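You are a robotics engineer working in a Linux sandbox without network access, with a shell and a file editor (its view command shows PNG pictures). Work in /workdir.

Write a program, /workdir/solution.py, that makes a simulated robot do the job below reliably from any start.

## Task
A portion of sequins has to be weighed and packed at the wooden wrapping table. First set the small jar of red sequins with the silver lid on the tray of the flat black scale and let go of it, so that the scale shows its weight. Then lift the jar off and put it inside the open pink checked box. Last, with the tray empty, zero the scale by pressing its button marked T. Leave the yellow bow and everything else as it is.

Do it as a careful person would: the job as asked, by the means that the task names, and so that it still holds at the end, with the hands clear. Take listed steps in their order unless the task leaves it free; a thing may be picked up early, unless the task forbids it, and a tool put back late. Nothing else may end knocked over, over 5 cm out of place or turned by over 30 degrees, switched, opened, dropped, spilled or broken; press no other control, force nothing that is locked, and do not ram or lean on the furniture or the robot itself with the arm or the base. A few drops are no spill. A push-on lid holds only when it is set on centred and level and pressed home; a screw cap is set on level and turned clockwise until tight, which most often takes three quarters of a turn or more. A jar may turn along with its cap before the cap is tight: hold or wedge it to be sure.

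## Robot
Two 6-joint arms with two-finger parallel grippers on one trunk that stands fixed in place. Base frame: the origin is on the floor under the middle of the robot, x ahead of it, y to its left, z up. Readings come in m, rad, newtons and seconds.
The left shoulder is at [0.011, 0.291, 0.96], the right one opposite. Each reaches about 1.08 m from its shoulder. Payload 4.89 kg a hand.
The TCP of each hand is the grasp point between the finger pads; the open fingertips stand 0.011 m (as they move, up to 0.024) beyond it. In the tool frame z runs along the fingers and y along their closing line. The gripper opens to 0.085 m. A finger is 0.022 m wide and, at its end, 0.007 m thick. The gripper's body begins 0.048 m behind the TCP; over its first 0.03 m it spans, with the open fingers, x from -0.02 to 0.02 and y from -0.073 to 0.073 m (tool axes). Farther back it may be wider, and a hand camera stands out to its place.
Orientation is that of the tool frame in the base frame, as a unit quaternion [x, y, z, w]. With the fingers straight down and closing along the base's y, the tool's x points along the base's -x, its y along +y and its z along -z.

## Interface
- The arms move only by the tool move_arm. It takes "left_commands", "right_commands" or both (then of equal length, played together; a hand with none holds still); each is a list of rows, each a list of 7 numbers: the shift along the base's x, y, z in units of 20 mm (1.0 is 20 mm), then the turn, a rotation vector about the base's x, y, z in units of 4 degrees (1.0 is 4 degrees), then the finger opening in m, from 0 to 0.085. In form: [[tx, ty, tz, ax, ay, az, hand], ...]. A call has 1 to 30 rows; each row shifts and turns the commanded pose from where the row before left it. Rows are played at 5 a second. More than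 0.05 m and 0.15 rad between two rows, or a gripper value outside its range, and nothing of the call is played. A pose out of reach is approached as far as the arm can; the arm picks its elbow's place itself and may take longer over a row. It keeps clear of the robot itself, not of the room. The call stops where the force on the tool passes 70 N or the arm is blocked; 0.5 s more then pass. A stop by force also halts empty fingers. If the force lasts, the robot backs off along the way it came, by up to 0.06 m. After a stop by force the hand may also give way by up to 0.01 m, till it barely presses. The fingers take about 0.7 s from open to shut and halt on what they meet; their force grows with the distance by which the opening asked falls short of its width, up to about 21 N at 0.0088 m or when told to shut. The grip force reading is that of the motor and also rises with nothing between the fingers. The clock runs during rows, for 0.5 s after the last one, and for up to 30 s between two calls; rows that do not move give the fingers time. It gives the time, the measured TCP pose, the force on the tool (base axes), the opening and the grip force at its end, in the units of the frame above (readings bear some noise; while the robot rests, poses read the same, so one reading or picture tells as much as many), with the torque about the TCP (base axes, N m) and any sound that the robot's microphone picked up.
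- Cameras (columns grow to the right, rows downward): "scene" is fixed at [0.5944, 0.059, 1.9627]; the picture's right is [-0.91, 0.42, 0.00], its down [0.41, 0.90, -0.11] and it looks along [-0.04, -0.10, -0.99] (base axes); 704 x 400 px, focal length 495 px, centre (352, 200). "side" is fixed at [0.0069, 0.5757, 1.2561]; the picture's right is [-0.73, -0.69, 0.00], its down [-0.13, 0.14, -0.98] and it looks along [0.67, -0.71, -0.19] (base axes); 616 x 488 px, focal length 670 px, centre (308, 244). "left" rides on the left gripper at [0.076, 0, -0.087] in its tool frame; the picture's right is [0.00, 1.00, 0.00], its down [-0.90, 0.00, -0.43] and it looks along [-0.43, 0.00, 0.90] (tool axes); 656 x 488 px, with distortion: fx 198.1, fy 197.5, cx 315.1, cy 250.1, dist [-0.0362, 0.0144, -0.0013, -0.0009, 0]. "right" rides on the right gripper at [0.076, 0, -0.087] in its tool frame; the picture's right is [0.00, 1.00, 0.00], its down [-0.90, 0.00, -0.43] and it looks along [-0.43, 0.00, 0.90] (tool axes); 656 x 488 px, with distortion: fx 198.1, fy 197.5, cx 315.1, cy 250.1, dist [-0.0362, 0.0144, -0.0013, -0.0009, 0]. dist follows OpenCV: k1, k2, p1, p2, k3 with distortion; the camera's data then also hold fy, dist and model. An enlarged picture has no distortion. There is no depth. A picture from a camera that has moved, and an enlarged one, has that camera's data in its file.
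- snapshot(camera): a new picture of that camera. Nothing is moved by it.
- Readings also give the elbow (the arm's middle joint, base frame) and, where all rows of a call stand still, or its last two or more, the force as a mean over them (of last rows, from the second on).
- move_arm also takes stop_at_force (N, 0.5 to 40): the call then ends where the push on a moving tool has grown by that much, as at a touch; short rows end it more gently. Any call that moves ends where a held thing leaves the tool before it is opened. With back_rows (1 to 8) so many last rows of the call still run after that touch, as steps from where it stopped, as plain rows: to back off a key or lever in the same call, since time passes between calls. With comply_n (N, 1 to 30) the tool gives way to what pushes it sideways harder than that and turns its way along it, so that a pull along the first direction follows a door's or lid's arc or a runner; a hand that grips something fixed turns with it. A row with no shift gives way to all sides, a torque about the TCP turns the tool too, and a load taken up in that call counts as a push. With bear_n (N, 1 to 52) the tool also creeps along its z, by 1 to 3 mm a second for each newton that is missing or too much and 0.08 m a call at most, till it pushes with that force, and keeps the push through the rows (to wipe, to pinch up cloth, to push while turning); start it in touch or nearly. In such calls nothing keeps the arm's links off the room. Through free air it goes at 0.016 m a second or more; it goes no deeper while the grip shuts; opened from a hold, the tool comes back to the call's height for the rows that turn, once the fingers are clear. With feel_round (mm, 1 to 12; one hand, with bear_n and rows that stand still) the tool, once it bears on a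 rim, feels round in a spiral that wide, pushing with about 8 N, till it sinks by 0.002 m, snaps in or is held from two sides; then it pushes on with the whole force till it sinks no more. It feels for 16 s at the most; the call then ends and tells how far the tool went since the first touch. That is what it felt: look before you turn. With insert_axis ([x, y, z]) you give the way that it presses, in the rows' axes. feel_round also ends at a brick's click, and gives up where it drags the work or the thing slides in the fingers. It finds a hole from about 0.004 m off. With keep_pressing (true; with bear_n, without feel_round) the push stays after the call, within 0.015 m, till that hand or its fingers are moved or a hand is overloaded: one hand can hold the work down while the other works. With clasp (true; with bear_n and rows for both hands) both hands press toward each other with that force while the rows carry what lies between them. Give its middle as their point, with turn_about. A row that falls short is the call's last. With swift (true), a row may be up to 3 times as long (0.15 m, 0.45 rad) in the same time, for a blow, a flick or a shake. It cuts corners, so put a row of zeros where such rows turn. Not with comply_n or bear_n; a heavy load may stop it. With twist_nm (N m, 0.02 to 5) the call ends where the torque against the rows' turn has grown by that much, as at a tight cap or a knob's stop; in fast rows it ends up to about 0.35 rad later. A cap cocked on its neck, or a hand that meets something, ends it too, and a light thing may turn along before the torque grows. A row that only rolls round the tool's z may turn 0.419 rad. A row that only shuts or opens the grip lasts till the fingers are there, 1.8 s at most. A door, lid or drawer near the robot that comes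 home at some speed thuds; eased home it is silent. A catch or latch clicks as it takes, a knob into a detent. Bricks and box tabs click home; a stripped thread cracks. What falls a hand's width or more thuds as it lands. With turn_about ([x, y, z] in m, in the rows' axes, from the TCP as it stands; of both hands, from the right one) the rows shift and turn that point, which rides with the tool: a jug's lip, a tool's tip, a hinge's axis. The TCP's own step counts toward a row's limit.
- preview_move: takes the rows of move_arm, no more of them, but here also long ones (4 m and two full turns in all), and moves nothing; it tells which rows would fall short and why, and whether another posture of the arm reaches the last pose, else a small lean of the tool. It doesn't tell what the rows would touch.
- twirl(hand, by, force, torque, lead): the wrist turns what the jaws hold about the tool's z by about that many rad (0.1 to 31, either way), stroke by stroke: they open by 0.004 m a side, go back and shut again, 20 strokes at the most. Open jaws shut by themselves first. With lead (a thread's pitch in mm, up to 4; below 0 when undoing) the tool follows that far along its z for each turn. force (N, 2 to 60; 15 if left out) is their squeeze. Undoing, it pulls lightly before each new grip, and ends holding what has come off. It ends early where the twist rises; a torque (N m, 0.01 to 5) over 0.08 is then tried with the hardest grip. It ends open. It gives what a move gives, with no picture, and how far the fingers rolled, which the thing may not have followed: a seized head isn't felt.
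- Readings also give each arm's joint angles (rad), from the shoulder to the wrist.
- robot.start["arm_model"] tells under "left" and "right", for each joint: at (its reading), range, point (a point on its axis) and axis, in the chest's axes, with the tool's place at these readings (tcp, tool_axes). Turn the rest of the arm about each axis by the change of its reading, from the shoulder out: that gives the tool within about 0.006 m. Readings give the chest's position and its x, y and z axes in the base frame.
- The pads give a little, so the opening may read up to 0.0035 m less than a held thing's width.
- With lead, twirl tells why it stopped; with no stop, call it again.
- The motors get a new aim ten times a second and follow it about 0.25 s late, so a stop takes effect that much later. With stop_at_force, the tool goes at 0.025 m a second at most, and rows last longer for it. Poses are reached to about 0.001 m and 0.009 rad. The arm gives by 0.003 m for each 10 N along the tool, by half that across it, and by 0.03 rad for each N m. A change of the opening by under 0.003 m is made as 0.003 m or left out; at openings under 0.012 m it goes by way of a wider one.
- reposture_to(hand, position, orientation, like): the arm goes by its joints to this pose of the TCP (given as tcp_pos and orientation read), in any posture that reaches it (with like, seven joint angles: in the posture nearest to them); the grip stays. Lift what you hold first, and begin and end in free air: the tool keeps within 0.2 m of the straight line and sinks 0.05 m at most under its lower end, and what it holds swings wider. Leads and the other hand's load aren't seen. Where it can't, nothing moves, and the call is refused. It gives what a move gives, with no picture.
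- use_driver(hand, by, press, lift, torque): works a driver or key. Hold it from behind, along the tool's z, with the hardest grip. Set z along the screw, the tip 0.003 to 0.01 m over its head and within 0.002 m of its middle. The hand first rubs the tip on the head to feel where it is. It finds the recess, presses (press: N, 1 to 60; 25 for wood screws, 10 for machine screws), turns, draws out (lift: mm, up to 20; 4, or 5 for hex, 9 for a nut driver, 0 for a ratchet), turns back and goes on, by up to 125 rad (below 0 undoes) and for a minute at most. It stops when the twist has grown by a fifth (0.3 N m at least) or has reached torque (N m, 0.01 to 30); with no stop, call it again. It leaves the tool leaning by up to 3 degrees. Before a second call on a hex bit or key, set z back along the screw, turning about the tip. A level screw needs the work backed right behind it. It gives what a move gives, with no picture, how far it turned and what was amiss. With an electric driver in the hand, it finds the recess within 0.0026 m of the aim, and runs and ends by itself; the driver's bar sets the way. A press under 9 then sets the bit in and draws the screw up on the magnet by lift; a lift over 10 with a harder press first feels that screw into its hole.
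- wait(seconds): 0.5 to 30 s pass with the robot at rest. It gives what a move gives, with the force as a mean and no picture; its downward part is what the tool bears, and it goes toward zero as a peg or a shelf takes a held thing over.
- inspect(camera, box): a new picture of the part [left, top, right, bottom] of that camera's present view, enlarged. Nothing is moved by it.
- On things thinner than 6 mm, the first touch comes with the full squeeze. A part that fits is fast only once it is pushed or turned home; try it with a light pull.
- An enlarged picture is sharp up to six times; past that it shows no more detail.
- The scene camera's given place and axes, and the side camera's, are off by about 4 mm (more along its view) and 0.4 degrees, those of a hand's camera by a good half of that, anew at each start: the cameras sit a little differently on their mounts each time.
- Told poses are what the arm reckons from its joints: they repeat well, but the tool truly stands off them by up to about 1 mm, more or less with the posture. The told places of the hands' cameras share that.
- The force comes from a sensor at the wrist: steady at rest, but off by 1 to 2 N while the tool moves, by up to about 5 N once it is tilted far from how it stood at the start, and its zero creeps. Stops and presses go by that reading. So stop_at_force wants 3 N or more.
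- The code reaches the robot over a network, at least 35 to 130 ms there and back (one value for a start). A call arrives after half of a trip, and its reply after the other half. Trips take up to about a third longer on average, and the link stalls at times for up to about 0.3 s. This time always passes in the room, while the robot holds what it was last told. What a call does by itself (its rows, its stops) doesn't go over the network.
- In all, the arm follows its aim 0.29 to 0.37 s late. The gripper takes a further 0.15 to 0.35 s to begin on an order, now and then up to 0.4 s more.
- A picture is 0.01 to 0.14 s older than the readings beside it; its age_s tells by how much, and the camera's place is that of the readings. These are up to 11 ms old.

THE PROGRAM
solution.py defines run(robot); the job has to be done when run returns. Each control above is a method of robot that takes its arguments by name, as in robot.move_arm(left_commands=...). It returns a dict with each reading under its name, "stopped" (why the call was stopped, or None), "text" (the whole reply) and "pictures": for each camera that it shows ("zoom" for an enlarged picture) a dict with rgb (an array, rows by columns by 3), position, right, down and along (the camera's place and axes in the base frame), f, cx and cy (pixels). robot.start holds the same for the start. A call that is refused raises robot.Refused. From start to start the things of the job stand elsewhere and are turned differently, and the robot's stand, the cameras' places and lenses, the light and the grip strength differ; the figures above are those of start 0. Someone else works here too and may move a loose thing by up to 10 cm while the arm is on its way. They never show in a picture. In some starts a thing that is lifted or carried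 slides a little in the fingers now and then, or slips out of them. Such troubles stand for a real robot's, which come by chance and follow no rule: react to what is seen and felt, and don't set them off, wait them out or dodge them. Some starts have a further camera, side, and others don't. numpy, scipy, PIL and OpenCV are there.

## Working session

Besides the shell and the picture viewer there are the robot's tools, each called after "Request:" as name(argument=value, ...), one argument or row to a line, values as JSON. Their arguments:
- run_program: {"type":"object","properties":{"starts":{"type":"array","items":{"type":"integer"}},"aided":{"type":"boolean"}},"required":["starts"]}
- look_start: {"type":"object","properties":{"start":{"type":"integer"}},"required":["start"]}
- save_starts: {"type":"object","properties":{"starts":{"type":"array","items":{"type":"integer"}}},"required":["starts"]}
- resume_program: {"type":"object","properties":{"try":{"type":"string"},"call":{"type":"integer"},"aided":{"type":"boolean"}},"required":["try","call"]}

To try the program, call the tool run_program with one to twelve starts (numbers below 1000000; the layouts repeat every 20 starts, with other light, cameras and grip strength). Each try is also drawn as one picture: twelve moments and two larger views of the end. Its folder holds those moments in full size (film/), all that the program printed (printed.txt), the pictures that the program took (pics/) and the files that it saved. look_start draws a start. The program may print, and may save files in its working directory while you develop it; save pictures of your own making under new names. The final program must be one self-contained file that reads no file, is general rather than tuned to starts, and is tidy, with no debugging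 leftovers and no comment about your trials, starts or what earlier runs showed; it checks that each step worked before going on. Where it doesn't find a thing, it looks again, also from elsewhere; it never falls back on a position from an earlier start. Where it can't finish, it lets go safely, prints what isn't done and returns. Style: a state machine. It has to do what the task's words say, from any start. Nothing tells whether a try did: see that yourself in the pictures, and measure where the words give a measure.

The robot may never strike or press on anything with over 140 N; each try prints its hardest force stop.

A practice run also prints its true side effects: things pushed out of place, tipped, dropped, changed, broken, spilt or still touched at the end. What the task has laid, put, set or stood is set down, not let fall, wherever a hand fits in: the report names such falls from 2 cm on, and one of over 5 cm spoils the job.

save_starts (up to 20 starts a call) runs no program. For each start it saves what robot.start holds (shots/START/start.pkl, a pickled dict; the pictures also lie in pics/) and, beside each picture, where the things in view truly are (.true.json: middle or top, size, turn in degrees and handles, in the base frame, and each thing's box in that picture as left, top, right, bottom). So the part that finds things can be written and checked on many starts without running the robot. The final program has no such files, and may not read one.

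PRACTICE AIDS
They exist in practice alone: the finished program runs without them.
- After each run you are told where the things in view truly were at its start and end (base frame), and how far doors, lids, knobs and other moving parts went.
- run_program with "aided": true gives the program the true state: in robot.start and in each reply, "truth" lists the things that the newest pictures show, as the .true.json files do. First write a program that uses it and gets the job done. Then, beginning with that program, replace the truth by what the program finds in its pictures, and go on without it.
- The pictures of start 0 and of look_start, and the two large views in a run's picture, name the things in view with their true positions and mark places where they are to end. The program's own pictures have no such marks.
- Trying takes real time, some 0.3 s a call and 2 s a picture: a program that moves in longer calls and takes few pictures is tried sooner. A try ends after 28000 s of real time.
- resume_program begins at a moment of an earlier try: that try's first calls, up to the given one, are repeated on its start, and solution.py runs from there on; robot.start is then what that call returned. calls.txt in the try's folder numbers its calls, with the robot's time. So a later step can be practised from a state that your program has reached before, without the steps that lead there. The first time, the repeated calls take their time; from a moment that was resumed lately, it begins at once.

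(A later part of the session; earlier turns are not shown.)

```bash
cd /workdir && cat dev/p1.py
```

```text
# ------------------------------------------------------------------ geometry

def turn(angle):
    return np.array([[np.cos(angle), -np.sin(angle)], [np.sin(angle), np.cos(angle)]])


def ramp(value, zero, one):
    return np.clip((value - zero) / (one - zero), 0, 1)


def length(vector):
    return np.linalg.norm(vector, axis=-1)


def strongest(matches):
    return max(matches, key=lambda match: match[0])


class Rect(namedtuple("Rect", "x y yaw size")):
    """A rectangle seen from above."""

    @property
    def centre(self):
        return np.array([self.x, self.y])

    def point(self, local):
        return self.centre + np.asarray(local) @ turn(self.yaw).T

    def part(self, local, size):
        return Rect(*self.point(local), self.yaw, size)

    def corners(self):
        return self.point(np.array([[1, 1], [-1, 1], [-1, -1], [1, -1]]) * self.size / 2)

    def distance(self, xy):
        """Distance from the outline, negative inside."""
        over = np.abs((xy - self.centre) @ turn(self.yaw)) - np.array(self.size) / 2
        return length(np.maximum(over, 0)) + np.minimum(over.max(axis=-1), 0)


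class Grid:
    """A level raster; rows run along x and columns along y."""

    def __init__(self, centre, half, step):
        count = np.round(np.broadcast_to(half, 2) / step).astype(int)
        self.centre, self.step, self.shape = np.array(centre[:2]), step, tuple(2 * count + 1)
        self.origin = self.centre - count * step
        self.xy = self.origin + step * np.moveaxis(np.indices(self.shape), 0, -1)

    def inner(self, half):
        return np.all(np.abs(self.xy - self.centre) <= half, axis=-1)

    def value(self, raster, xy):
        cell = np.round((xy - self.origin) / self.step).astype(int)
        cell = np.clip(cell, 0, np.array(self.shape) - 1)
        return raster[cell[..., 0], cell[..., 1]]

    def peak(self, raster):
        cell = np.unravel_index(np.argmax(raster), self.shape)
        return float(raster[cell]), self.xy[cell]

    def hull(self, points):
        """How much of each cell the convex hull of the points covers."""
        cells = np.clip((points - self.origin) / self.step, -3000, 3000)[:, ::-1]
        cover = np.zeros(self.shape, np.uint8)
        cv2.fillConvexPoly(cover, cv2.convexHull(np.int32(cells * 16)), 255, cv2.LINE_AA, 4)
        return cover / np.float32(255)

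    def distance_to(self, mask):
        return cv2.distanceTransform(np.uint8(~mask), cv2.DIST_L2, 5) * self.step


WORK = Grid((0.72, 0.0), (0.3, 0.62), 0.003)


# ------------------------------------------------------------------ pictures

class Picture:
    def __init__(self, data, on_hand=False, shift=(0, 0)):
        self.data, self.on_hand = data, on_hand
        self.rgb = np.float32(data["rgb"])
        self.place = np.asarray(data["position"], float) + [*shift, 0]

    def slopes(self, xy, z):
        ray = np.concatenate([xy, np.full_like(xy[..., :1], z)], axis=-1) - self.place
        depth = np.maximum(ray @ self.data["along"], 1e-4)
        return [np.clip(ray @ self.data[axis] / depth, -3, 3) for axis in ("right", "down")]

    def pixels(self, x, y):
        k1, k2, p1, p2, k3 = self.data.get("dist", [0] * 5)
        r2 = x * x + y * y
        radial = 1 + r2 * (k1 + r2 * (k2 + r2 * k3))
        u = x * radial + 2 * p1 * x * y + p2 * (r2 + 2 * x * x)
        v = y * radial + 2 * p2 * x * y + p1 * (r2 + 2 * y * y)
        return (self.data["cx"] + self.data["f"] * u,
                self.data["cy"] + self.data.get("fy", self.data["f"]) * v)

    def sample(self, xy, z, between_fingers=False):
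        """Colours of the points xy at height z, and which of them are in view."""
        x, y = self.slopes(xy, z)
        u, v = self.pixels(x, y)
        rows, columns = self.rgb.shape[:2]
        seen = (u > 1) & (v > 1) & (u < columns - 2) & (v < rows - 2) & (np.hypot(x, y) < 2.5)
        if self.on_hand and not between_fingers:
            seen &= y < -0.18 + 0.68 * np.maximum(np.abs(x) - 0.25, 0)
        colours = cv2.remap(self.rgb, np.float32(u), np.float32(v), cv2.INTER_LINEAR,
                            borderMode=cv2.BORDER_REPLICATE)
        return colours, seen

    def silhouette(self, rect, top):
        """The part of the table that an upright block covers or hides."""
        foot, eye = rect.corners(), self.place
        cast = eye[:2] + (foot - eye[:2]) * (eye[2] - TABLE) / max(eye[2] - top, 0.01)
        return WORK.hull(np.vstack([foot, cast]))


def correlate(raster, kernel):
    return cv2.filter2D(np.float32(raster), -1, np.float32(kernel), borderType=cv2.BORDER_CONSTANT)


def mean_over(raster, region):
    return correlate(raster, region / region.sum())


def tones(rgb):
    """Hue in degrees (red is 0), saturation and brightness."""
    hue, saturation, value = cv2.split(cv2.cvtColor(rgb / np.float32(255), cv2.COLOR_RGB2HSV))
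    return (hue + 180) % 360 - 180, saturation, value


def gradients(rgb):
    return np.gradient(cv2.GaussianBlur(np.log(rgb + 25), (0, 0), 0.9), axis=(0, 1))


def sharpness(rgb):
    gx, gy = gradients(rgb)
    return np.sqrt((gx * gx + gy * gy).sum(axis=-1))


def edge_directions(rgb, seen):
    """Cosine and sine of twice the direction across each edge, however faint it is."""
    gx, gy = gradients(rgb)
    xx, yy, xy = (gx * gx).sum(axis=-1), (gy * gy).sum(axis=-1), (gx * gy).sum(axis=-1)
    strength = np.sqrt(xx + yy)
    crest = strength / (cv2.dilate(strength, np.ones((3, 3))) + 1e-6)
    weight = seen * crest / (strength ** 2 + 0.008 ** 2)
    return (xx - yy) * weight, 2 * xy * weight


# ------------------------------------------------------------------ finding the jar

Jar = namedtuple("Jar", "xy heading")   # heading: where the lid of a lying jar points, else None
SURE = 0.4                              # a match that is surer than this counts


def lid_scores(picture, grid, z):
    """For each cell: how well the lid's outline, centred there at height z, fits."""
    cosine, sine = edge_directions(*picture.sample(grid.xy, z, between_fingers=True))
    offset = Grid((0, 0), JAR_RADIUS + 3 * grid.step, grid.step).xy
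    angle = 2 * np.arctan2(offset[..., 1], offset[..., 0])
    ring = np.exp(-0.5 * ((length(offset) - JAR_RADIUS + 0.0004) / (0.6 * grid.step)) ** 2)
    ring /= ring.sum()
    return correlate(cosine, ring * np.cos(angle)) + correlate(sine, ring * np.sin(angle))


def silver_share(picture, grid, z):
    """For each cell: how far a lid centred there would have the right colour."""
    rgb, seen = picture.sample(grid.xy, z, between_fingers=True)
    _, saturation, value = tones(rgb)
    silver = ramp(saturation, 0.45, 0.3) * ramp(value, 0.12, 0.25) * seen
    disc = length(Grid((0, 0), JAR_RADIUS, grid.step).xy) < JAR_RADIUS - 0.003
    return ramp(mean_over(silver, disc), 0.3, 0.85)


def roundness(picture, lid):
    """The share of the lid's rim along which the picture has an edge."""
    angles = np.linspace(0, 2 * np.pi, 120, endpoint=False)
    radii = JAR_RADIUS - 0.0003 + 0.0005 * np.arange(-10, 11)
    xy = lid[:2] + radii[:, None] * np.column_stack([np.cos(angles), np.sin(angles)])[:, None]
    rgb, _ = picture.sample(xy, lid[2], between_fingers=True)
    sectors = np.log(rgb + 25).reshape(24, 5, -1, 3).mean(axis=1)
    edges = length(sectors[:, 3:] - sectors[:, :-3])
    rim, inside = edges[:, 6:12].max(axis=1), edges[:, :5].max(axis=1)
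    return float(np.mean(ramp(rim / (inside + 0.01), 1.0, 2.0)))


def label_contrast(picture, lid):
    """How clearly a line of print runs across the middle of the lid."""
    strip = Grid((0, 0), (0.013, 0.017), 0.001).xy
    xy = np.concatenate([strip @ turn(yaw) for yaw in np.radians(np.arange(0, 180, 10))])
    rgb, _ = picture.sample(lid[:2] + xy, lid[2], between_fingers=True)
    thirds = np.log(rgb[..., 1] + 25).reshape(18, 3, 9, 35).mean(axis=2)
    paper = np.minimum(thirds[..., 10:14].max(axis=-1), thirds[..., 21:25].max(axis=-1))
    dip = (paper - thirds[..., 15:20].mean(axis=-1)).min(axis=1)
    grain = sum(np.abs(np.diff(side)).mean(axis=(1, 2)) for side in (thirds[..., :8], thirds[..., 27:]))
    return float(np.max(dip / (grain + 0.01)))


def lid_sureness(picture, outline, lid):
    """How sure it is that a match is the lid, which is round, greyish and labelled."""
    rgb, _ = picture.sample(Grid(lid, 0.014, 0.002).xy, lid[2], between_fingers=True)
    _, saturation, value = tones(rgb)
    grey = ramp(np.median(saturation), 0.55, 0.45) * ramp(np.median(value), 0.15, 0.25)
    label = ramp(label_contrast(picture, lid), 1.5, 4)
    return (outline * roundness(picture, lid) + 0.22 * label) * (0.6 + 0.4 * grey)


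def best_lid(picture, near, within, heights):
    """The best match for the lid close to a place: how sure it is, and its middle."""
    grid = Grid(near, within + JAR_RADIUS + 0.005, 0.001)
    allowed, matches = grid.inner(within), []
    for z in heights:
        outline, xy = grid.peak(lid_scores(picture, grid, z) * allowed)
        lid = np.append(xy, z)
        matches.append((lid_sureness(picture, outline, lid), lid))
    return strongest(matches)


def standing_jar(picture, near, within):
    """The likeliest standing jar round a place, and how sure that is."""
    grid = Grid(near, np.add(within, JAR_RADIUS + 0.005), 0.002)
    spread = np.linspace(-1, 1, 7) if picture.on_hand else np.zeros(1)
    matches = []
    for z in BOX_FLOOR + JAR_HEIGHT + 0.012 * spread[::3]:
        outlines = lid_scores(picture, grid, z) * grid.inner(within)
        for scores in (outlines, outlines * silver_share(picture, grid, z)):
            for _ in range(2 if picture.on_hand else 5):
                xy = grid.peak(scores)[1]
                scores[length(grid.xy - xy) < 0.02] = 0
                sure, lid = best_lid(picture, xy, 0.008, z + 0.009 * spread)
                matches.append((sure, Jar(lid[:2], None)))
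    return strongest(matches)


def lying_skin(eye, middle, heading):
    """The side of a lying jar that faces the eye, as cast on the level of its axis.

    Rows run from the foot to the lid in steps of 4 mm, columns from edge to edge.
    """
    axis = np.array([np.cos(heading), np.sin(heading), 0])
    across = np.cross(axis, eye - middle)
    toward = np.cross(across, axis)
    angles = np.linspace(-1, 1, 11)[:, None] * np.arccos(JAR_RADIUS / length(across))
    ring = (np.cos(angles) * toward + np.sin(angles) * across) / length(across)
    along = np.linspace(-JAR_HEIGHT / 2, JAR_HEIGHT / 2, 17)[:, None, None]
    skin = middle + along * axis + np.where(along > 0.018, JAR_RADIUS, JAR_RADIUS - 0.0015) * ring
    return eye[:2] + (skin[..., :2] - eye[:2]) * (eye[2] - middle[2]) / (eye[2] - skin[..., 2:])


def redness(rgb):
    return np.log((rgb[..., 0] + 25) / (rgb[..., 1:].max(axis=-1) + 25))


def lying_jar(picture, sequins, z):
    """The best fit of a lying jar (red body, white band, lid) at a red patch, and how sure it is."""
    grid = Grid(sequins, 0.075, 0.001)
    rgb, seen = picture.sample(grid.xy, z, between_fingers=True)
    red = cv2.GaussianBlur(redness(rgb), (0, 0), 1)
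    cosine, sine = (cv2.GaussianBlur(part, (0, 0), 1.2) for part in edge_directions(rgb, seen))
    shifts = Grid((0, 0), 0.012, 0.002).xy.reshape(-1, 2)

    def values(raster, points):
        return grid.value(raster, shifts[:, None] + points.reshape(-1, 2))

    def edge(lines):
        dx, dy = np.moveaxis(np.gradient(lines, axis=1), -1, 0)
        normal = 2 * np.arctan2(dy, dx).ravel() + np.pi
        return np.mean(values(cosine, lines) * np.cos(normal) + values(sine, lines) * np.sin(normal), axis=1)

    matches = []
    for heading in np.radians(np.arange(0, 360, 5)):
        middle = np.append(sequins + 0.012 * turn(heading)[:, 0], z)
        middle[:2] += sequins - lying_skin(picture.place, middle, heading)[:11].mean(axis=(0, 1))
        skin = lying_skin(picture.place, middle, heading)
        sides = np.swapaxes(skin[:, [0, -1]], 0, 1)
        body = values(red, skin[1:10, 2:-2]).mean(axis=1)
        band = values(red, skin[11:13, 2:-2]).mean(axis=1)
        beside = values(red, 1.15 * sides[:, 1:10] - 0.15 * sides[::-1, 1:10]).mean(axis=1)
        step = (values(red, skin[9, 2:-2]) - values(red, skin[11, 2:-2])).mean(axis=1)
        outline = (edge(skin[[10, 13, 16], 1:-1]) + edge(sides[:, 10:]) + edge(sides[:, :11])) / 3
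        scores = ramp(body - beside, 0.1, 0.3) * ramp(band, 0.35, 0.1) * ramp(step, 0.1, 0.5) * 2.2 * outline
        matches.append((scores.max(), Jar(middle[:2] + shifts[scores.argmax()], heading)))
    return strongest(matches)


def red_patches(picture, near, within):
    """Up to three red places of about the jar's size."""
    grid = Grid(near, np.add(within, 0.05), 0.003)
    rgb, seen = picture.sample(grid.xy, BOX_FLOOR + JAR_RADIUS, between_fingers=True)
    red = np.clip(redness(rgb), 0.3, 1.0) * seen
    radius = length(Grid((0, 0), 0.04, grid.step).xy)
    scores = mean_over(red, radius < 0.018) - mean_over(red, (radius > 0.028) & (radius < 0.04))
    scores *= grid.inner(within)
    for _ in range(3):
        score, xy = grid.peak(scores)
        if score > 0.15:
            yield xy
        scores[length(grid.xy - xy) < 0.035] = 0


def find_jar(picture, room, near, within):
    """The jar round a place, standing or lying, or None."""
    matches = [standing_jar(picture, near, within)]
    if matches[0][0] < 0.7:
        matches += [lying_jar(picture, xy, room.floor(xy) + JAR_RADIUS)
                    for xy in red_patches(picture, near, within)]
    sure, jar = strongest(matches)
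    return jar if sure > SURE else None


# ------------------------------------------------------------------ finding the box and the scale

def woodness(rgb):
    hue, saturation, value = tones(rgb)
    brown = ramp(hue, 17, 23) * ramp(hue, 46, 42)
    return brown * ramp(saturation, 0.33, 0.45) * ramp(value, 0.2, 0.32)


def box_evidence(rgb):
    """+1 on the box's pink, -1 on what is brown, 0 on anything else."""
    hue, saturation, value = tones(rgb)
    coloured = ramp(saturation, 0.12, 0.22) * ramp(value, 0.12, 0.2)
    pink = ramp(hue, -35, -22) * ramp(hue, 14, 8) * ramp(saturation, 0.85, 0.75)
    return coloured * (pink - ramp(hue, 14, 22) * ramp(hue, 70, 55))


def scale_evidence(rgb):
    """+1 on what is black, -1 on what is bright brown, 0 on anything else."""
    hue, saturation, value = tones(rgb)
    chroma = saturation * value
    black = ramp(value, 0.55, 0.4) * ramp(chroma, 0.17, 0.11)
    return black - ramp(chroma, 0.15, 0.21) * ramp(hue, 12, 20) * ramp(hue, 60, 48)


Block = namedtuple("Block", "name size top evidence")
BOX = Block("box", BOX_SIZE, BOX_RIM, box_evidence)
SCALE = Block("scale", SCALE_SIZE, TRAY, scale_evidence)


def search_block(block, picture, front):
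    """The rough outline of a block anywhere on the table, or None."""
    grid = Grid(WORK.centre, (0.36, 0.66), 0.006)
    rgb, seen = picture.sample(grid.xy, block.top)
    evidence = block.evidence(rgb) * seen
    offset = Grid((0, 0), 0.2, grid.step).xy
    matches = []
    for yaw in np.radians(np.arange(-90, 90, 7.5)):
        distance = Rect(0, 0, yaw, block.size).distance(offset)
        inner = mean_over(evidence, (distance < 0) & (distance > -0.025))
        outer = mean_over(evidence, (distance > 0) & (distance < 0.025))
        scores = np.minimum(inner + 0.15, (inner - outer) / 2) * (grid.xy[..., 0] > front + 0.03)
        matches.append((*grid.peak(scores), yaw))
    score, xy, yaw = strongest(matches)
    return Rect(*xy, yaw, block.size) if score > 0.3 else None


def refine_block(block, pictures, rect):
    """Shift and turn an outline until it best explains the pictures."""
    views = []
    for picture in pictures:
        rgb, seen = picture.sample(WORK.xy, TABLE)
        views.append((picture, block.evidence(rgb) * seen))

    def score(place):
        outline = Rect(*place, block.size)
        return sum(np.vdot(evidence, view.silhouette(outline, block.top)) for view, evidence in views)

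    place, step = np.array(rect[:3]), 0.016
    best = score(place)
    while step > 0.0009:
        trials = place + step * np.vstack([np.diag([1, 1, 8]), -np.diag([1, 1, 8])])
        gain, trial = strongest((score(trial) - best, trial) for trial in trials)
        if gain > 150 * step:
            best, place = best + gain, trial
        else:
            step /= 2
    return Rect(*place, block.size)


def bare_share(block, picture, rect):
    """The share of a block's border in which the picture shows bare wood."""
    grid = Grid(rect.centre, 0.18, 0.004)
    rgb, seen = picture.sample(grid.xy, block.top)
    distance = rect.distance(grid.xy)
    return float(np.mean((woodness(rgb) * seen)[(distance < -0.005) & (distance > -0.025)]))


def find_display(picture, scale):
    """The best match for the scale's lit display: its contrast and its outline."""
    grid = Grid(scale.point(DISPLAY_AT), 0.07, 0.001)
    rgb, seen = picture.sample(grid.xy, TRAY)
    level = np.log(rgb[..., 1] + 25)
    offset = Grid((0, 0), 0.042, grid.step).xy
    matches = []
    for yaw in scale.yaw + np.radians(np.arange(-6, 7, 2)):
        distance = Rect(0, 0, yaw, DISPLAY_SIZE).distance(offset)
        scores = (mean_over(level, (distance < 0) & (distance > -0.003))
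                  - mean_over(level, (distance > 0) & (distance < 0.003)))
        scores *= (mean_over(seen, distance < 0.002) > 0.99) & grid.inner(0.02)
        matches.append((*grid.peak(scores), yaw))
    score, xy, yaw = strongest(matches)
    return score, Rect(*xy, yaw, DISPLAY_SIZE)


def facing(scale, pictures):
    """The scale's outline, turned so that its display is at the right end."""
    ways = (scale, scale._replace(yaw=scale.yaw + np.pi))
    return max(ways, key=lambda way: sum(find_display(picture, way)[0] for picture in pictures))


def shows_weight(picture, scale):
    """True for a reading of several digits, False for a lone zero, None if unreadable."""
    contrast, display = find_display(picture, scale)
    if contrast < 0.4:
        return None
    local = Grid((0, 0), np.array(DISPLAY_SIZE) / 2 - 0.0025, 0.0004).xy
    green = cv2.GaussianBlur(picture.sample(display.point(local), TRAY)[0][..., 1], (0, 0), 1)
    paper = cv2.morphologyEx(green, cv2.MORPH_CLOSE, np.ones((17, 17)))
    ink = np.sort(1 - green / (paper + 1), axis=0)[-6:].mean(axis=0)
    if ink.max() < 0.2:
        return None
    span = np.ptp(local[0, ink > max(0.1, 0.35 * ink.max()), 1]) / DISPLAY_SIZE[1]
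    return None if span < 0.35 else bool(span > 0.58)


def find_button(picture, scale):
    """The middle of the round button with the white T, or None."""
    grid = Grid(BUTTON_AT, 0.035, 0.0005)
    rgb, seen = picture.sample(scale.point(grid.xy), BUTTON_TOP)
    offset = Grid((0, 0), 0.007, grid.step).xy
    bar = Rect(0.0036, 0, 0, (0.0016, 0.0082)).distance(offset)
    stem = Rect(0, 0, 0, (0.0088, 0.0016)).distance(offset)
    glyph = np.float32(ramp(np.minimum(bar, stem), 0.0006, -0.0004))
    match = cv2.matchTemplate(np.ascontiguousarray(rgb[..., 1]), glyph, cv2.TM_CCOEFF_NORMED)
    match = np.pad(match, len(glyph) // 2) * (mean_over(seen, length(offset) < 0.007) > 0.99)
    score, local = grid.peak(match)
    return scale.point(local) if score > 0.7 else None


def find_front(picture):
    """The x of the table's near edge, where the floor's dull brown turns to wood."""
    rgb, _ = picture.sample(WORK.xy, TABLE)
    yellow = np.log((rgb[..., 1] + 25) ** 2 / (rgb[..., 2] + 25))
    jumps = np.median((yellow[3:] - yellow[:-3])[:, 60:-60], axis=1)
    xs = WORK.xy[2:-1, 0, 0]
    return float(xs[np.argmax(jumps * (xs < 0.62))])


def find_clutter(picture, front, known):
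    """Outlines of the other things on the table; grain, glare and shadows are left out."""
    rgb, seen = picture.sample(WORK.xy, TABLE)
    lighter = sharpness(np.maximum(rgb, cv2.medianBlur(np.uint8(rgb), 51))) > 0.085
    ignored = ~seen | (WORK.xy[..., 0] < front)
    for rect, top in known:
        ignored |= picture.silhouette(rect, top) > 0
    edges = (sharpness(rgb) > 0.16) & (WORK.distance_to(lighter) < 0.012)
    edges &= WORK.distance_to(ignored) > 0.018
    return edges & (correlate(edges, np.ones((5, 5))) > 5.5)
```

```bash
cd /workdir && cat dev/p2.py
```

```text
# ------------------------------------------------------------------ planning

# The open hand as balls in its own axes: x, y, z, radius.
HAND = np.array(
    [(0, side * y, z, radius) for side in (-1, 1) for y, z, radius in (
        (0.047, 0.003, 0.012), (0.05, -0.015, 0.013), (0.055, -0.035, 0.016),
        (0.054, -0.06, 0.024), (0.035, -0.085, 0.03))]
    + [(0, 0, z, radius) for z, radius in (
        (-0.075, 0.032), (-0.11, 0.044), (-0.15, 0.046), (-0.19, 0.046), (-0.242, 0.07))]
    + [(0.082, 0, -0.098, 0.034), (0.05, 0, -0.12, 0.02)])
YAWS = np.radians(np.arange(-220, 221, 10))
LEANS = np.radians([0, 12, 24, 34])
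BARRED = 20.0   # a cost from which on a pose or a way is not taken

Plan = namedtuple("Plan", "cost hand grip goal")


def axes(poses):
    """The tool's axes, as columns."""
    cy, sy = np.cos(poses[..., 3]), np.sin(poses[..., 3])
    ct, st = np.cos(poses[..., 4]), np.sin(poses[..., 4])
    rows = ([-cy * ct, -sy, -cy * st], [-sy * ct, cy, -sy * st], [st, 0 * st, -ct])
    return np.stack([np.stack(row, axis=-1) for row in rows], axis=-2)


def at_height(poses, z):
    poses = np.array(poses, float)
    poses[..., 2] = z
    return poses


def raised(poses, by):
    return at_height(poses, poses[..., 2] + by)


def hand_balls(poses):
    return poses[..., None, :3] + HAND[:, :3] @ np.swapaxes(axes(poses), -1, -2)


def poses_at(spots, heights, yaws, tilt):
    """One pose for each spot and each yaw."""
    spots = np.atleast_2d(spots)
    poses = np.zeros((len(spots), len(yaws), 5))
    poses[..., :2], poses[..., 2] = spots[:, None], np.reshape(heights, (-1, 1))
    poses[..., 3], poses[..., 4] = yaws, tilt
    return poses.reshape(-1, 5)


class Arm:
    """What one arm can reach, from the lengths in its model."""

    def __init__(self, start, hand):
        model = start["arm_model"][hand]
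        point, axis = np.add(model["point"], start["chest position"]), np.array(model["axis"])
        tcp = np.add(model["tcp"], start["chest position"])
        self.base = point[0]
        self.upper = length(np.cross(point[3] - point[1], axis[1]))
        self.fore = length(np.cross(point[4] - point[3], axis[1]))
        self.offset = (point[5] - point[0]) @ axis[1]
        self.wrist = abs((point[6] - point[5]) @ axis[5])
        self.tool = length(tcp - point[6]) + abs((point[6] - point[5]) @ axis[6])

    def strain(self, poses):
        """0 in an easy posture, rising toward the arm's limits and barred beyond them."""
        tool = axes(poses)
        wrist = poses[..., :3] - self.tool * tool[..., 2] - self.base
        reach = np.maximum(length(wrist[..., :2]), 0.2)
        heading = np.arctan2(wrist[..., 1], wrist[..., 0]) - np.arcsin(self.offset / reach)
        side = np.stack([-np.sin(heading), np.cos(heading), 0 * heading], axis=-1)
        link = np.cross(tool[..., 2], side)
        spread = length(link)
        link /= spread[..., None] + 1e-9
        span = length(wrist - self.wrist * link - self.offset * side)
        elbow = np.arccos(np.clip((span ** 2 - self.upper ** 2 - self.fore ** 2)
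                                  / (2 * self.upper * self.fore), -1, 1))
        roll = np.arctan2(-(link * tool[..., 1]).sum(axis=-1), -(link * tool[..., 0]).sum(axis=-1))
        roll += 2 * np.pi * np.round((poses[..., 3] - heading - roll) / (2 * np.pi))
        barred = ((elbow < 0.3) | (np.abs(roll) > 2.9) | (spread < 0.5) | (reach < 0.28)
                  | (self.base[0] + wrist[..., 0] > 0.84))
        return 4 * np.maximum(0.6 - elbow, 0) + 100 * barred

    def drawn_in(self, pose, reach):
        """The pose, moved toward the shoulder until it is within that reach."""
        arm = pose[:2] - self.base[:2]
        return np.array([*(self.base[:2] + arm * min(reach / length(arm), 1)), *pose[2:]])

    def flight(self, here, there):
        """A way over the top of everything, drawn in as far as the hand needs to turn."""
        up, over = (at_height(pose, max(pose[2], FLIGHT)) for pose in (here, there))
        for reach in (1.2, 0.75, 0.68, 0.6):
            turning = [self.drawn_in(pose, reach) for pose in (up, over)]
            if self.strain(np.linspace(*turning, 40)).max() < BARRED:
                break
        return [up, *turning, over, there]


class Room:
    """The table with the box, the scale and whatever else is in the way."""

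    def __init__(self, front, box, scale):
        self.front, self.box, self.scale = front, box, scale
        self.clutter = np.ones(WORK.shape)   # distance to the nearest other thing

    def note_clutter(self, picture, jar):
        known = ((self.box, BOX_RIM), (self.scale, TRAY),
                 (Rect(*jar.xy, 0, (JAR_HEIGHT, JAR_HEIGHT)), TRAY + JAR_HEIGHT))
        self.clutter = WORK.distance_to(find_clutter(picture, self.front, known))

    def on_tray(self, xy):
        return self.scale.part(TRAY_AT, TRAY_SIZE).distance(xy) < -JAR_RADIUS

    def in_box(self, xy):
        return self.box.distance(xy) < 0

    def floor(self, xy):
        return np.where(self.in_box(xy), BOX_FLOOR, np.where(self.scale.distance(xy) < 0, TRAY, TABLE))

    def obstacles(self, xy):
        """Level distance to the box's walls, the scale and the clutter, each with its top."""
        return ((np.abs(self.box.distance(xy)), BOX_RIM),
                (np.maximum(self.scale.distance(xy), 0), BUTTON_TOP),
                (WORK.value(self.clutter, xy), CLUTTER_TOP))

    def level_room(self, xy):
        """How far the flat surface under a place stretches round it."""
        return np.minimum.reduce([
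            np.abs(self.box.distance(xy)), np.abs(self.scale.distance(xy)) + 0.01,
            length(xy - self.scale.point(BUTTON_AT)), WORK.value(self.clutter, xy),
            xy[..., 0] - self.front - 0.02])

    def free_spots(self, near, within, step, radius):
        spots = Grid(near, within, step).xy.reshape(-1, 2)
        return spots[self.level_room(spots) > radius]

    def crowding(self, poses):
        """0 for a hand well clear of everything, barred where it would touch."""
        balls = hand_balls(poses)
        cost = 0
        for (distance, top), price in zip(self.obstacles(balls[..., :2]), (50, 50, 5)):
            gap = np.hypot(distance, np.maximum(balls[..., 2] - top, 0)) - HAND[:, 3]
            gap = gap.min(axis=-1)
            wanted = 0.015 if top == BUTTON_TOP else 0.03
            cost = cost + 150 * np.maximum(wanted - gap, 0) + price * ramp(gap, 0.006, -0.004)
        return cost

    def lowest(self, poses, hang):
        """The least TCP height at which the hand, and a jar hanging that far below it, are clear."""
        balls = hand_balls(at_height(poses, 0))
        radius = HAND[:, 3] + 0.01
        z = self.floor(poses[..., :2]) + hang + 0.012
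        for distance, top in self.obstacles(balls[..., :2]):
            over = top + np.sqrt(np.maximum(radius ** 2 - distance ** 2, 0)) - balls[..., 2]
            z = np.maximum(z, np.where(distance < radius, over, 0).max(axis=-1))
        for (distance, top), margin in zip(self.obstacles(poses[..., :2]), (0.05, 0.009, 0.012)):
            z = np.maximum(z, np.where(distance < JAR_RADIUS + 0.012, top + hang + margin, 0))
        return z


def pose_costs(arm, room, poses):
    """What it costs to work at each pose and to come down to it from above."""
    inside = room.in_box(poses[:, :2])
    high = at_height(poses, np.where(inside, BOX_RIM + 0.05 + STANDING_GRIP, FLIGHT))
    return np.maximum(arm.strain(poses), arm.strain(high)) + room.crowding(poses)


def best_pose(arm, room, poses, yaw, extra=0):
    costs = pose_costs(arm, room, poses) + 0.1 * np.abs(poses[:, 3] - yaw) + extra
    return costs.min(), poses[costs.argmin()]


def best_goal(arm, room, spots, wanted, hang, yaws, tilt, yaw):
    """The best pose in which to put the jar down, near the wanted place."""
    if len(spots) == 0:
        return np.inf, None
    poses = poses_at(spots, room.floor(spots) + hang, yaws, tilt)
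    return best_pose(arm, room, poses, yaw, 8 * length(poses[:, :2] - wanted))


def standing_plans(hand, arm, room, jar, spots, yaw):
    """Ways to take a standing jar to one of the spots."""
    for lean in LEANS:
        grips = poses_at(jar.xy, room.floor(jar.xy) + STANDING_GRIP, YAWS, lean)
        take, grip = best_pose(arm, room, grips, yaw)
        put, goal = best_goal(arm, room, spots, spots.mean(axis=0), STANDING_GRIP, YAWS, lean, grip[3])
        yield Plan(take + put + 1.2 * lean, hand, grip, goal)


def lying_plans(hand, arm, room, jar, yaw):
    """Ways to stand a lying jar up, or else to lay it where that can be done."""
    spots = room.free_spots((room.front + 0.13, 0), (0.1, 0.4), 0.025, 0.055)
    spots = spots[room.floor(spots) != BOX_FLOOR]
    z = room.floor(jar.xy) + LYING_GRIP
    laps = 2 * np.pi * np.arange(-2, 2)
    for tilt in np.radians([-42, -32, -22]):
        take, grip = best_pose(arm, room, poses_at(jar.xy, z, jar.heading + np.pi + laps, tilt), yaw)
        put, goal = best_goal(arm, room, spots, jar.xy, JAR_HEIGHT / 2, YAWS, tilt + np.pi / 2, grip[3])
        yield Plan(take + put + tilt, hand, grip, goal)
    for quarter in np.pi / 2 * np.arange(4):
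        for lean in LEANS:
            grips = poses_at(jar.xy, z, jar.heading + quarter + laps, lean)
            take, grip = best_pose(arm, room, grips, yaw)
            yaws = (np.pi + quarter + laps[:, None] + np.radians([-30, 0, 30])).ravel()
            put, goal = best_goal(arm, room, spots, jar.xy, LYING_GRIP, yaws, lean, grip[3])
            yield Plan(take + put + lean + 6, hand, grip, goal)


def route(arm, room, start, goal, hang):
    """The lowest clear way for a held jar, keeping over flat surfaces where it can."""
    span = length(goal[:2] - start[:2])
    count = int(max(span / 0.012, length(goal[3:] - start[3:]) / 0.1)) + 3
    t = np.linspace(0, 1, count)[:, None]
    bends = Grid((0, 0), 1, 0.2).xy.reshape(-1, 1, 2) * min(0.6 * span, 0.25)
    controls = np.tile(start + np.array([[0.5], [0], [1]]) * (goal - start), (len(bends), 1, 1))
    controls[..., :2] = (start[:2] + goal[:2]) / 2 + bends
    ways = (1 - t) ** 2 * start + 2 * t * (1 - t) * controls.reshape(-1, 1, 5) + t ** 2 * goal
    z = np.pad(room.lowest(ways, hang), ((0, 0), (1, 1)), mode="edge")
    z = np.maximum.reduce([z[:, :-2], z[:, 1:-1], z[:, 2:]])
    z = np.minimum(np.maximum.accumulate(z, axis=1), np.maximum.accumulate(z[:, ::-1], axis=1)[:, ::-1])
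    xy = ways[..., :2]
    z = ways[..., 2] = np.where(room.in_box(xy), z.max(axis=1, keepdims=True), z)
    risk = 1 + 30 * (z - hang - room.floor(xy)) + 8 * ramp(room.level_room(xy), 0.06, 0.015)
    costs = (length(np.diff(xy, axis=1)) * risk[:, 1:]).sum(axis=1)
    costs += 0.2 * arm.strain(ways).mean(axis=1) + 5 * z.max(axis=1)
    return ways[costs.argmin()]


def legs(room, way, hang):
    """Cut a way into short legs, shortest where a jar that slid down would catch on the scale."""
    yield [way[0]]
    leg, used = [], 0.0
    for before, pose in zip(way, way[1:]):
        clearance = pose[2] - hang - room.floor(pose[:2])
        by_edge = -0.01 < room.scale.distance(pose[:2]) < JAR_RADIUS + 0.025
        stride = 0.2 if clearance > 0.08 else 0.018 if by_edge else 0.055
        leg.append(pose)
        used += length(pose[:2] - before[:2]) / stride + abs(pose[2] - before[2]) / 0.06
        if used >= 1:
            yield leg
            leg, used = [], 0.0
    if leg:
        yield leg
```

```bash
cd /workdir && cat dev/p3.py
```

```text
# ------------------------------------------------------------------ the robot

class Body:
    """Moves and pictures in the terms of this job."""

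    def __init__(self, robot):
        self.robot, self.now = robot, robot.start
        self.arms = {hand: Arm(robot.start, hand) for hand in PARKED}
        self.scene_shift = np.zeros(2)

    def tool(self, hand):
        return Rotation.from_quat(self.now[hand + "_orientation"]).as_matrix()

    def pose(self, hand):
        tool, joints = self.tool(hand), self.now[hand + "_joint angles"]
        yaw = np.arctan2(-tool[0, 1], tool[1, 1])
        wound = (joints[6] - joints[0]) * (1 if hand == "left" else -1)
        yaw += 2 * np.pi * np.round((wound - yaw) / (2 * np.pi))
        return np.array([*self.now[hand + "_tcp_pos"], yaw, np.arctan2(tool[2, 0], -tool[2, 2])])

    def opening(self, hand):
        return self.now[hand + "_opening"]

    def move(self, hand, path, opening, step=0.04, **options):
        """Go along the poses in straight lines; False if the hand did not get there."""
        here, tool, rows = self.pose(hand), self.tool(hand), []
        for there in np.atleast_2d(path):
            change = there - here
            if rows and not change.any():
                continue
            count = int(max(length(change[:3]) / step, length(change[3:]) / 0.125)) + 1
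            for pose in np.linspace(here, there, count + 1)[1:]:
                twist = Rotation.from_matrix(axes(pose) @ tool.T).as_rotvec(degrees=True)
                rows.append([*(change[:3] / count / 0.02).tolist(), *(twist / 4).tolist(), opening])
                tool = axes(pose)
            here = there
        for first in range(0, len(rows), 30):
            self.now = self.robot.move_arm(**{hand + "_commands": rows[first:first + 30]}, **options)
            if self.now["stopped"] or "out of reach" in self.now["text"]:
                return False
        return True

    def feel_down(self, hand, pose, opening, force):
        """Go slowly to the pose, stopping at a touch; False if the hand did not get there."""
        return self.move(hand, pose, opening, step=0.0045, stop_at_force=force)

    def fingers(self, hand, opening):
        self.now = self.robot.move_arm(**{hand + "_commands": [[0.0] * 6 + [opening]] * 2})

    def wait(self, seconds):
        self.now = self.robot.wait(seconds=seconds)

    def fly(self, hand, pose, opening=OPEN):
        """Take an empty hand to the pose, over the top of everything unless it is close."""
        here = self.pose(hand)
        if length(pose[:2] - here[:2]) < 0.012 and length(pose[3:] - here[3:]) < 0.1:
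            return self.move(hand, pose, opening)
        if self.move(hand, self.arms[hand].flight(here, pose), opening):
            return True
        here = self.pose(hand)
        if self.now["stopped"] or here[2] < BOX_RIM + 0.015:
            return False
        nearer = self.arms[hand].drawn_in(here, 0.6)
        return self.move(hand, self.arms[hand].flight(nearer, pose), opening)

    def park(self, *hands):
        for hand in hands:
            if length(self.pose(hand) - PARKED[hand]) > 0.03:
                self.fly(hand, PARKED[hand])

    def look(self, camera):
        data = self.robot.snapshot(camera=camera)["pictures"][camera]
        return Picture(data, shift=self.scene_shift) if camera == "scene" else Picture(data, True)

    def zoom(self, camera, view, xy, z, half):
        """An enlarged picture round a place in the camera's present view."""
        x, y = view.slopes(xy + half * np.array([[1, 1], [1, -1], [-1, 1], [-1, -1]]), z)
        rows, columns = view.rgb.shape[:2]
        u, v = view.pixels(x, y)
        u, v = np.clip(u, 0, columns), np.clip(v, 0, rows)
        if min(np.ptp(u), np.ptp(v)) < 24:
            return view
        box = [int(u.min()), int(v.min()), int(u.max()), int(v.max())]
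        data = self.robot.inspect(camera=camera, box=box)["pictures"]["zoom"]
        return Picture(data, shift=view.place[:2] - view.data["position"][:2])


# ------------------------------------------------------------------ the job

class Stuck(Exception):
    """The job cannot go on."""


class Job:
    """The state machine: each state is a method that returns the next one."""

    VISITS = {"survey": 6, "search": 12, "approach": 50, "grasp": 20, "carry": 60, "tare": 6}

    def __init__(self, robot):
        self.refused, self.body = robot.Refused, Body(robot)
        self.arms = self.body.arms
        self.hand, self.room, self.jar, self.plan = "left", None, None, None
        self.holding = False    # the jar is in the fingers
        self.placed = False     # the jar was last set down, not dropped
        self.lid_height = 0.0   # of the held jar over the TCP, as seen when it was gripped
        self.slide = 0.0        # how far it has slid down since
        self.weighed = self.packed = self.zeroed = False
        self.visits, self.misses = Counter(), 0

    def run(self):
        state = self.survey
        try:
            while state is not None:
                name = state.__name__
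                self.visits[name] += 1
                if self.visits[name] > self.VISITS.get(name, 100):
                    raise Stuck(f"too many attempts at '{name}'")
                state = state()
        except (Stuck, self.refused) as reason:
            print("Stopping:", reason)
            self.let_go()
        steps = (("weighing the jar", self.weighed), ("packing the jar", self.packed),
                 ("zeroing the scale", self.zeroed))
        undone = [step for step, done in steps if not done]
        print("Not done: " + ", ".join(undone) if undone else "Jar weighed and packed, scale zeroed.")

    # -------------------------------------------------------------- states

    def survey(self):
        """Find the box and the scale, and how far off the scene camera sees them."""
        body = self.body
        body.park(*PARKED)
        close = self.look_out(*LOOKOUTS[(self.visits["survey"] - 1) % len(LOOKOUTS)])
        body.park(self.hand)
        scene = body.look("scene")
        front, outlines, errors = find_front(scene), [], []
        for block in (BOX, SCALE):
            rough = search_block(block, scene, front) or search_block(block, close, front)
            if rough is None:
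                return self.survey
            far = refine_block(block, [scene], rough)
            outlines.append(refine_block(block, [close], far))
            errors.append(outlines[-1].centre - far.centre)
        body.scene_shift = np.mean([error * (length(error) < 0.03) for error in errors], axis=0)
        views = [Picture(scene.data, shift=body.scene_shift), close]
        self.room = Room(front + body.scene_shift[0], outlines[0], facing(outlines[1], views))
        return self.search

    def search(self):
        """Look over the whole table for the jar: from above, then from each lookout."""
        body, room = self.body, self.room
        body.park(self.hand, *PARKED)
        scene = body.look("scene")
        self.follow([scene])
        table = (room.front + 0.17, 0), (0.19, 0.55)
        jar = find_jar(scene, room, *table)
        for hand, lookout in LOOKOUTS:
            jar = jar or find_jar(self.look_out(hand, lookout), room, *table)
        if jar is None:
            self.misses += 1
            if self.misses > 2:
                self.packed = False
                raise Stuck("the jar is not in sight")
            return self.search
        self.jar = jar
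        room.note_clutter(scene, jar)
        return self.decide

    def decide(self):
        """Tick off what the jar's place shows as done, and choose the next step."""
        room, jar = self.room, self.jar
        standing = self.placed and jar.heading is None
        if not self.weighed and standing and room.on_tray(jar.xy):
            return self.weigh
        self.packed = self.weighed and standing and bool(room.in_box(jar.xy))
        if self.packed:
            return self.finish if self.zeroed else self.tare
        self.plan = self.make_plan()
        if self.plan.cost < BARRED:
            self.zeroed = False
            self.take_hand(self.plan.hand)
            return self.approach
        if self.weighed and room.in_box(jar.xy) and not self.zeroed:
            print("The jar fell into the box and cannot be taken up again.")
            return self.tare
        raise Stuck("no hand can take the jar without touching something else")

    def approach(self):
        """Come down over the jar, looking on the way; start again if it has moved."""
        body, grip = self.body, self.plan.grip.copy()
        standing = self.jar.heading is None
        for height in (HOVER, 0.05 if standing else HOVER):
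            pose = raised(grip, height)
            if not standing:
                pose[4] = max(pose[4], 0)
            if not body.fly(self.hand, pose):
                return self.search
            picture = body.look(self.hand)
            moved = self.follow([picture])
            jar = find_jar(picture, self.room, self.jar.xy, 0.12)
            if jar is None:
                return self.search
            shift = jar.xy - self.jar.xy
            moved |= length(shift) > 0.007 or (jar.heading is None) != standing
            moved |= not standing and not moved and np.cos(jar.heading - self.jar.heading) < 0.99
            self.jar = jar
            if moved:
                return self.decide
            grip[:2] += shift
        self.plan = self.plan._replace(grip=grip)
        return self.grasp

    def grasp(self):
        """Lower the open fingers round the jar and shut them."""
        body, hand, grip = self.body, self.hand, self.plan.grip
        standing = self.jar.heading is None
        if not (body.fly(hand, raised(grip, 0.05)) and body.feel_down(hand, grip, OPEN, 6)):
            return self.withdraw
        sightings = [best_lid(body.look(hand), grip, 0.035, self.lid_heights(-0.01))] if standing else []
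        if any(sure > SURE and length(lid[:2] - grip[:2]) > 0.01 for sure, lid in sightings):
            return self.withdraw
        self.placed = False
        body.fingers(hand, SHUT)
        widths = (0.048,) if standing else (0.048, JAR_HEIGHT)
        if min(abs(body.opening(hand) - width) for width in widths) > 0.005:
            return self.withdraw
        self.holding, self.slide = True, 0.0
        if standing:
            sightings.append(best_lid(body.look(hand), grip, 0.009, self.lid_heights(-0.01)))
            tops = [lid[2] - body.pose(hand)[2] for sure, lid in sightings if sure > SURE]
            self.lid_height = max(tops, default=JAR_HEIGHT - STANDING_GRIP)
        return self.carry

    def carry(self):
        """Carry the jar low, in short legs, checking the grip and the way after each."""
        body, hand, room = self.body, self.hand, self.room
        goal = self.plan.goal if self.jar.heading is not None else self.standing_goal()
        hang = self.hang() if self.jar.heading is None else 0.042
        self.plan = self.plan._replace(goal=goal)
        start = body.pose(hand)
        if length(goal[:2] - start[:2]) < 0.004 and length(goal[3:] - start[3:]) < 0.05:
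            return self.set_down
        way = route(self.arms[hand], room, start, goal, hang)
        for leg in legs(room, way, hang):
            arrived = body.move(hand, leg, SHUT, step=0.025)
            if not self.still_held():
                return self.withdraw
            pictures = [body.look(hand)]
            if self.slid(pictures[0]) or not arrived:
                return self.carry
            if leg[-1][2] > BOX_RIM or np.array_equal(leg[-1], way[-1]):
                pictures.append(body.look("scene"))
            if self.follow(pictures):
                return self.carry
        return self.set_down

    def set_down(self):
        """Lower the jar until it is felt to stand, then let go."""
        body, hand = self.body, self.hand
        above, floor = body.pose(hand), self.room.floor(self.plan.goal[:2])
        bottom = at_height(self.plan.goal, TABLE + self.hang() - 0.008)
        bottom[2] = max(bottom[2], floor + SHUT_TIPS)
        body.feel_down(hand, bottom, SHUT, 4.5)
        if not self.still_held():
            return self.withdraw
        self.slid(body.look(hand))
        if body.pose(hand)[2] - self.hang() > floor + 0.014:
            body.move(hand, above, SHUT, step=0.02)
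            if not self.still_held():
                return self.withdraw
            self.follow([body.look(hand), body.look("scene")])
            return self.carry
        self.placed = True
        return self.withdraw

    def withdraw(self):
        """Open the fingers, lift the hand and see where the jar is."""
        body, hand = self.body, self.hand
        body.fingers(hand, OPEN)
        self.holding = False
        here = body.pose(hand)
        z = max(here[2], self.room.floor(here[:2]) + STANDING_GRIP + HOVER)
        body.move(hand, at_height(here, z), OPEN, step=0.02)
        picture = body.look(hand)
        self.follow([picture])
        jar = find_jar(picture, self.room, here[:2], 0.12)
        if jar is None:
            return self.search
        self.jar = jar
        return self.decide

    def weigh(self):
        """Leave the jar alone on the tray until the display shows its weight."""
        self.body.wait(2.5)
        self.weighed = self.read_display() is not False
        self.placed = self.weighed
        return self.decide

    def tare(self):
        """Find the T from close by and press it until it clicks."""
        body, room = self.body, self.room
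        attempt = self.visits["tare"] - 1
        yaw = (room.scale.yaw + np.pi) % (2 * np.pi) - np.pi + (0, 0.8, -0.8)[attempt % 3]
        poses = poses_at(room.scale.point(BUTTON_AT), BUTTON_TOP + SHUT_TIPS, YAWS, 0)
        extra = np.abs(poses[:, 3] - yaw)
        options = [(*best_pose(arm, room, poses, yaw, extra), hand) for hand, arm in self.arms.items()]
        cost, press, hand = min(options, key=lambda option: option[0] + 0.3 * (option[2] != self.hand))
        if cost > BARRED:
            raise Stuck("no hand can reach the button")
        self.take_hand(hand)
        for height in (0.09, 0.06):
            body.fly(hand, raised(press, height), SHUT)
            view = body.look(hand)
            if self.follow([view]):
                return self.tare
            button = find_button(body.zoom(hand, view, press[:2], BUTTON_TOP, 0.04), room.scale)
            if button is None:
                body.park(hand)
                self.follow([body.look("scene")])
                return self.tare
            press[:2] = button
        body.move(hand, raised(press, 0.012), SHUT, step=0.015)
        body.feel_down(hand, raised(press, -0.012), SHUT, 9 + 2 * attempt)
        clicked = "click" in str(body.now.get("heard"))
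        body.move(hand, raised(press, 0.08), SHUT, step=0.02)
        body.wait(1.5)
        self.zeroed = clicked and not self.read_display()
        return self.finish if self.zeroed else self.tare

    def finish(self):
        """Take the hands away and make sure that the jar is still in the box."""
        body = self.body
        body.park(self.hand, *PARKED)
        scene = body.look("scene")
        self.follow([scene])
        box = self.room.box
        close = body.zoom("scene", scene, box.centre, BOX_RIM, 0.14)
        jar = find_jar(close, self.room, box.centre, 0.14)
        if jar is not None and jar.heading is None and self.room.in_box(jar.xy):
            return None
        return self.search if self.visits["finish"] == 1 else None

    # -------------------------------------------------------------- helpers

    def take_hand(self, hand):
        if hand != self.hand:
            self.body.park(self.hand)
            self.hand = hand

    def look_out(self, hand, lookout):
        self.take_hand(hand)
        self.body.fly(hand, lookout)
        return self.body.look(hand)

    def follow(self, pictures):
        """Look whether the box and the scale are still in place; True if one has moved."""
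        moved = False
        for block in (BOX, SCALE):
            rect = getattr(self.room, block.name)
            views = [picture for picture in pictures if picture.place[2] > block.top + 0.06]
            if any(bare_share(block, view, rect) > 0.15 for view in views):
                found = refine_block(block, views, rect)
                if length(found.corners() - rect.corners()).max() > 0.012:
                    setattr(self.room, block.name, found)
                    moved = True
        return moved

    def target_spots(self):
        """Where the jar is to go next: the middle of the tray, or of the box."""
        if self.weighed:
            return self.room.box.point(Grid((0, 0), 1, 1).xy.reshape(-1, 2) * (0.025, 0.045))
        return self.room.scale.point(TRAY_AT + Grid((0, 0), 0.015, 0.015).xy.reshape(-1, 2))

    def make_plan(self):
        plans = []
        for hand, arm in self.arms.items():
            yaw = self.body.pose(hand)[3]
            if self.jar.heading is None:
                plans += standing_plans(hand, arm, self.room, self.jar, self.target_spots(), yaw)
            else:
                plans += lying_plans(hand, arm, self.room, self.jar, yaw)
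        return min(plans, key=lambda plan: plan.cost + 0.3 * (plan.hand != self.hand))

    def standing_goal(self):
        """Where to take the held jar: onward, or to the nearest flat spot for a fresh grip."""
        arm, room, here = self.arms[self.hand], self.room, self.body.pose(self.hand)
        spots = self.target_spots()
        cost, goal = best_goal(arm, room, spots, spots.mean(axis=0), self.hang(), YAWS, here[4], here[3])
        if self.slide > 0.01 or cost > BARRED:
            return self.resting_goal()
        return goal

    def resting_goal(self):
        arm, room, here = self.arms[self.hand], self.room, self.body.pose(self.hand)
        spots = room.free_spots(here, 0.15, 0.01, JAR_RADIUS + 0.008)
        poses = poses_at(spots, room.floor(spots) + self.hang(), here[3] + np.array([0, -0.6, 0.6]), here[4])
        if len(poses) == 0:
            raise Stuck("there is no room to put the jar down")
        return best_pose(arm, room, poses, here[3], 150 * length(poses[:, :2] - here[:2]))[1]

    def hang(self):
        """How far the foot of the held jar is below the TCP."""
        if self.jar.heading is None:
            return STANDING_GRIP + self.slide
        return self.plan.goal[2] - self.room.floor(self.plan.goal[:2])

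    def lid_heights(self, lowest):
        top = self.body.pose(self.hand)[2] + JAR_HEIGHT - STANDING_GRIP
        return top + np.arange(lowest, 0.011, 0.002)

    def still_held(self):
        return self.body.opening(self.hand) > 0.04 and "left the tool" not in str(self.body.now["stopped"])

    def slid(self, picture):
        """Measure how far a standing jar has slid in the fingers; True if that has changed."""
        if self.jar.heading is not None:
            return False
        here = self.body.pose(self.hand)
        sure, lid = best_lid(picture, here, 0.009, self.lid_heights(-0.052))
        slide = max(here[2] + self.lid_height - lid[2], 0)
        if sure < SURE or abs(slide - self.slide) < 0.005:
            return False
        self.slide = slide
        return True

    def read_display(self):
        """Whether the scale shows a weight, by the hand's camera or the scene's; None if unreadable."""
        for camera in (self.hand, "scene"):
            if camera == "scene":
                self.body.park(self.hand)
            view = self.body.look(camera)
            if find_display(view, self.room.scale)[0] > 0.2:
                close = self.body.zoom(camera, view, self.room.scale.point(DISPLAY_AT), TRAY, 0.05)
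                weight = shows_weight(close, self.room.scale)
                if weight is not None:
                    return weight
        return None

    def let_go(self):
        """Put a held jar down where it is and take the hands away."""
        body, hand = self.body, self.hand
        try:
            if self.holding:
                body.feel_down(hand, at_height(body.pose(hand), TABLE + SHUT_TIPS), SHUT, 4.5)
                body.fingers(hand, OPEN)
            body.park(hand, *PARKED)
        except self.refused as reason:
            print("Could not take the hands away:", reason)


def run(robot):
    Job(robot).run()
```

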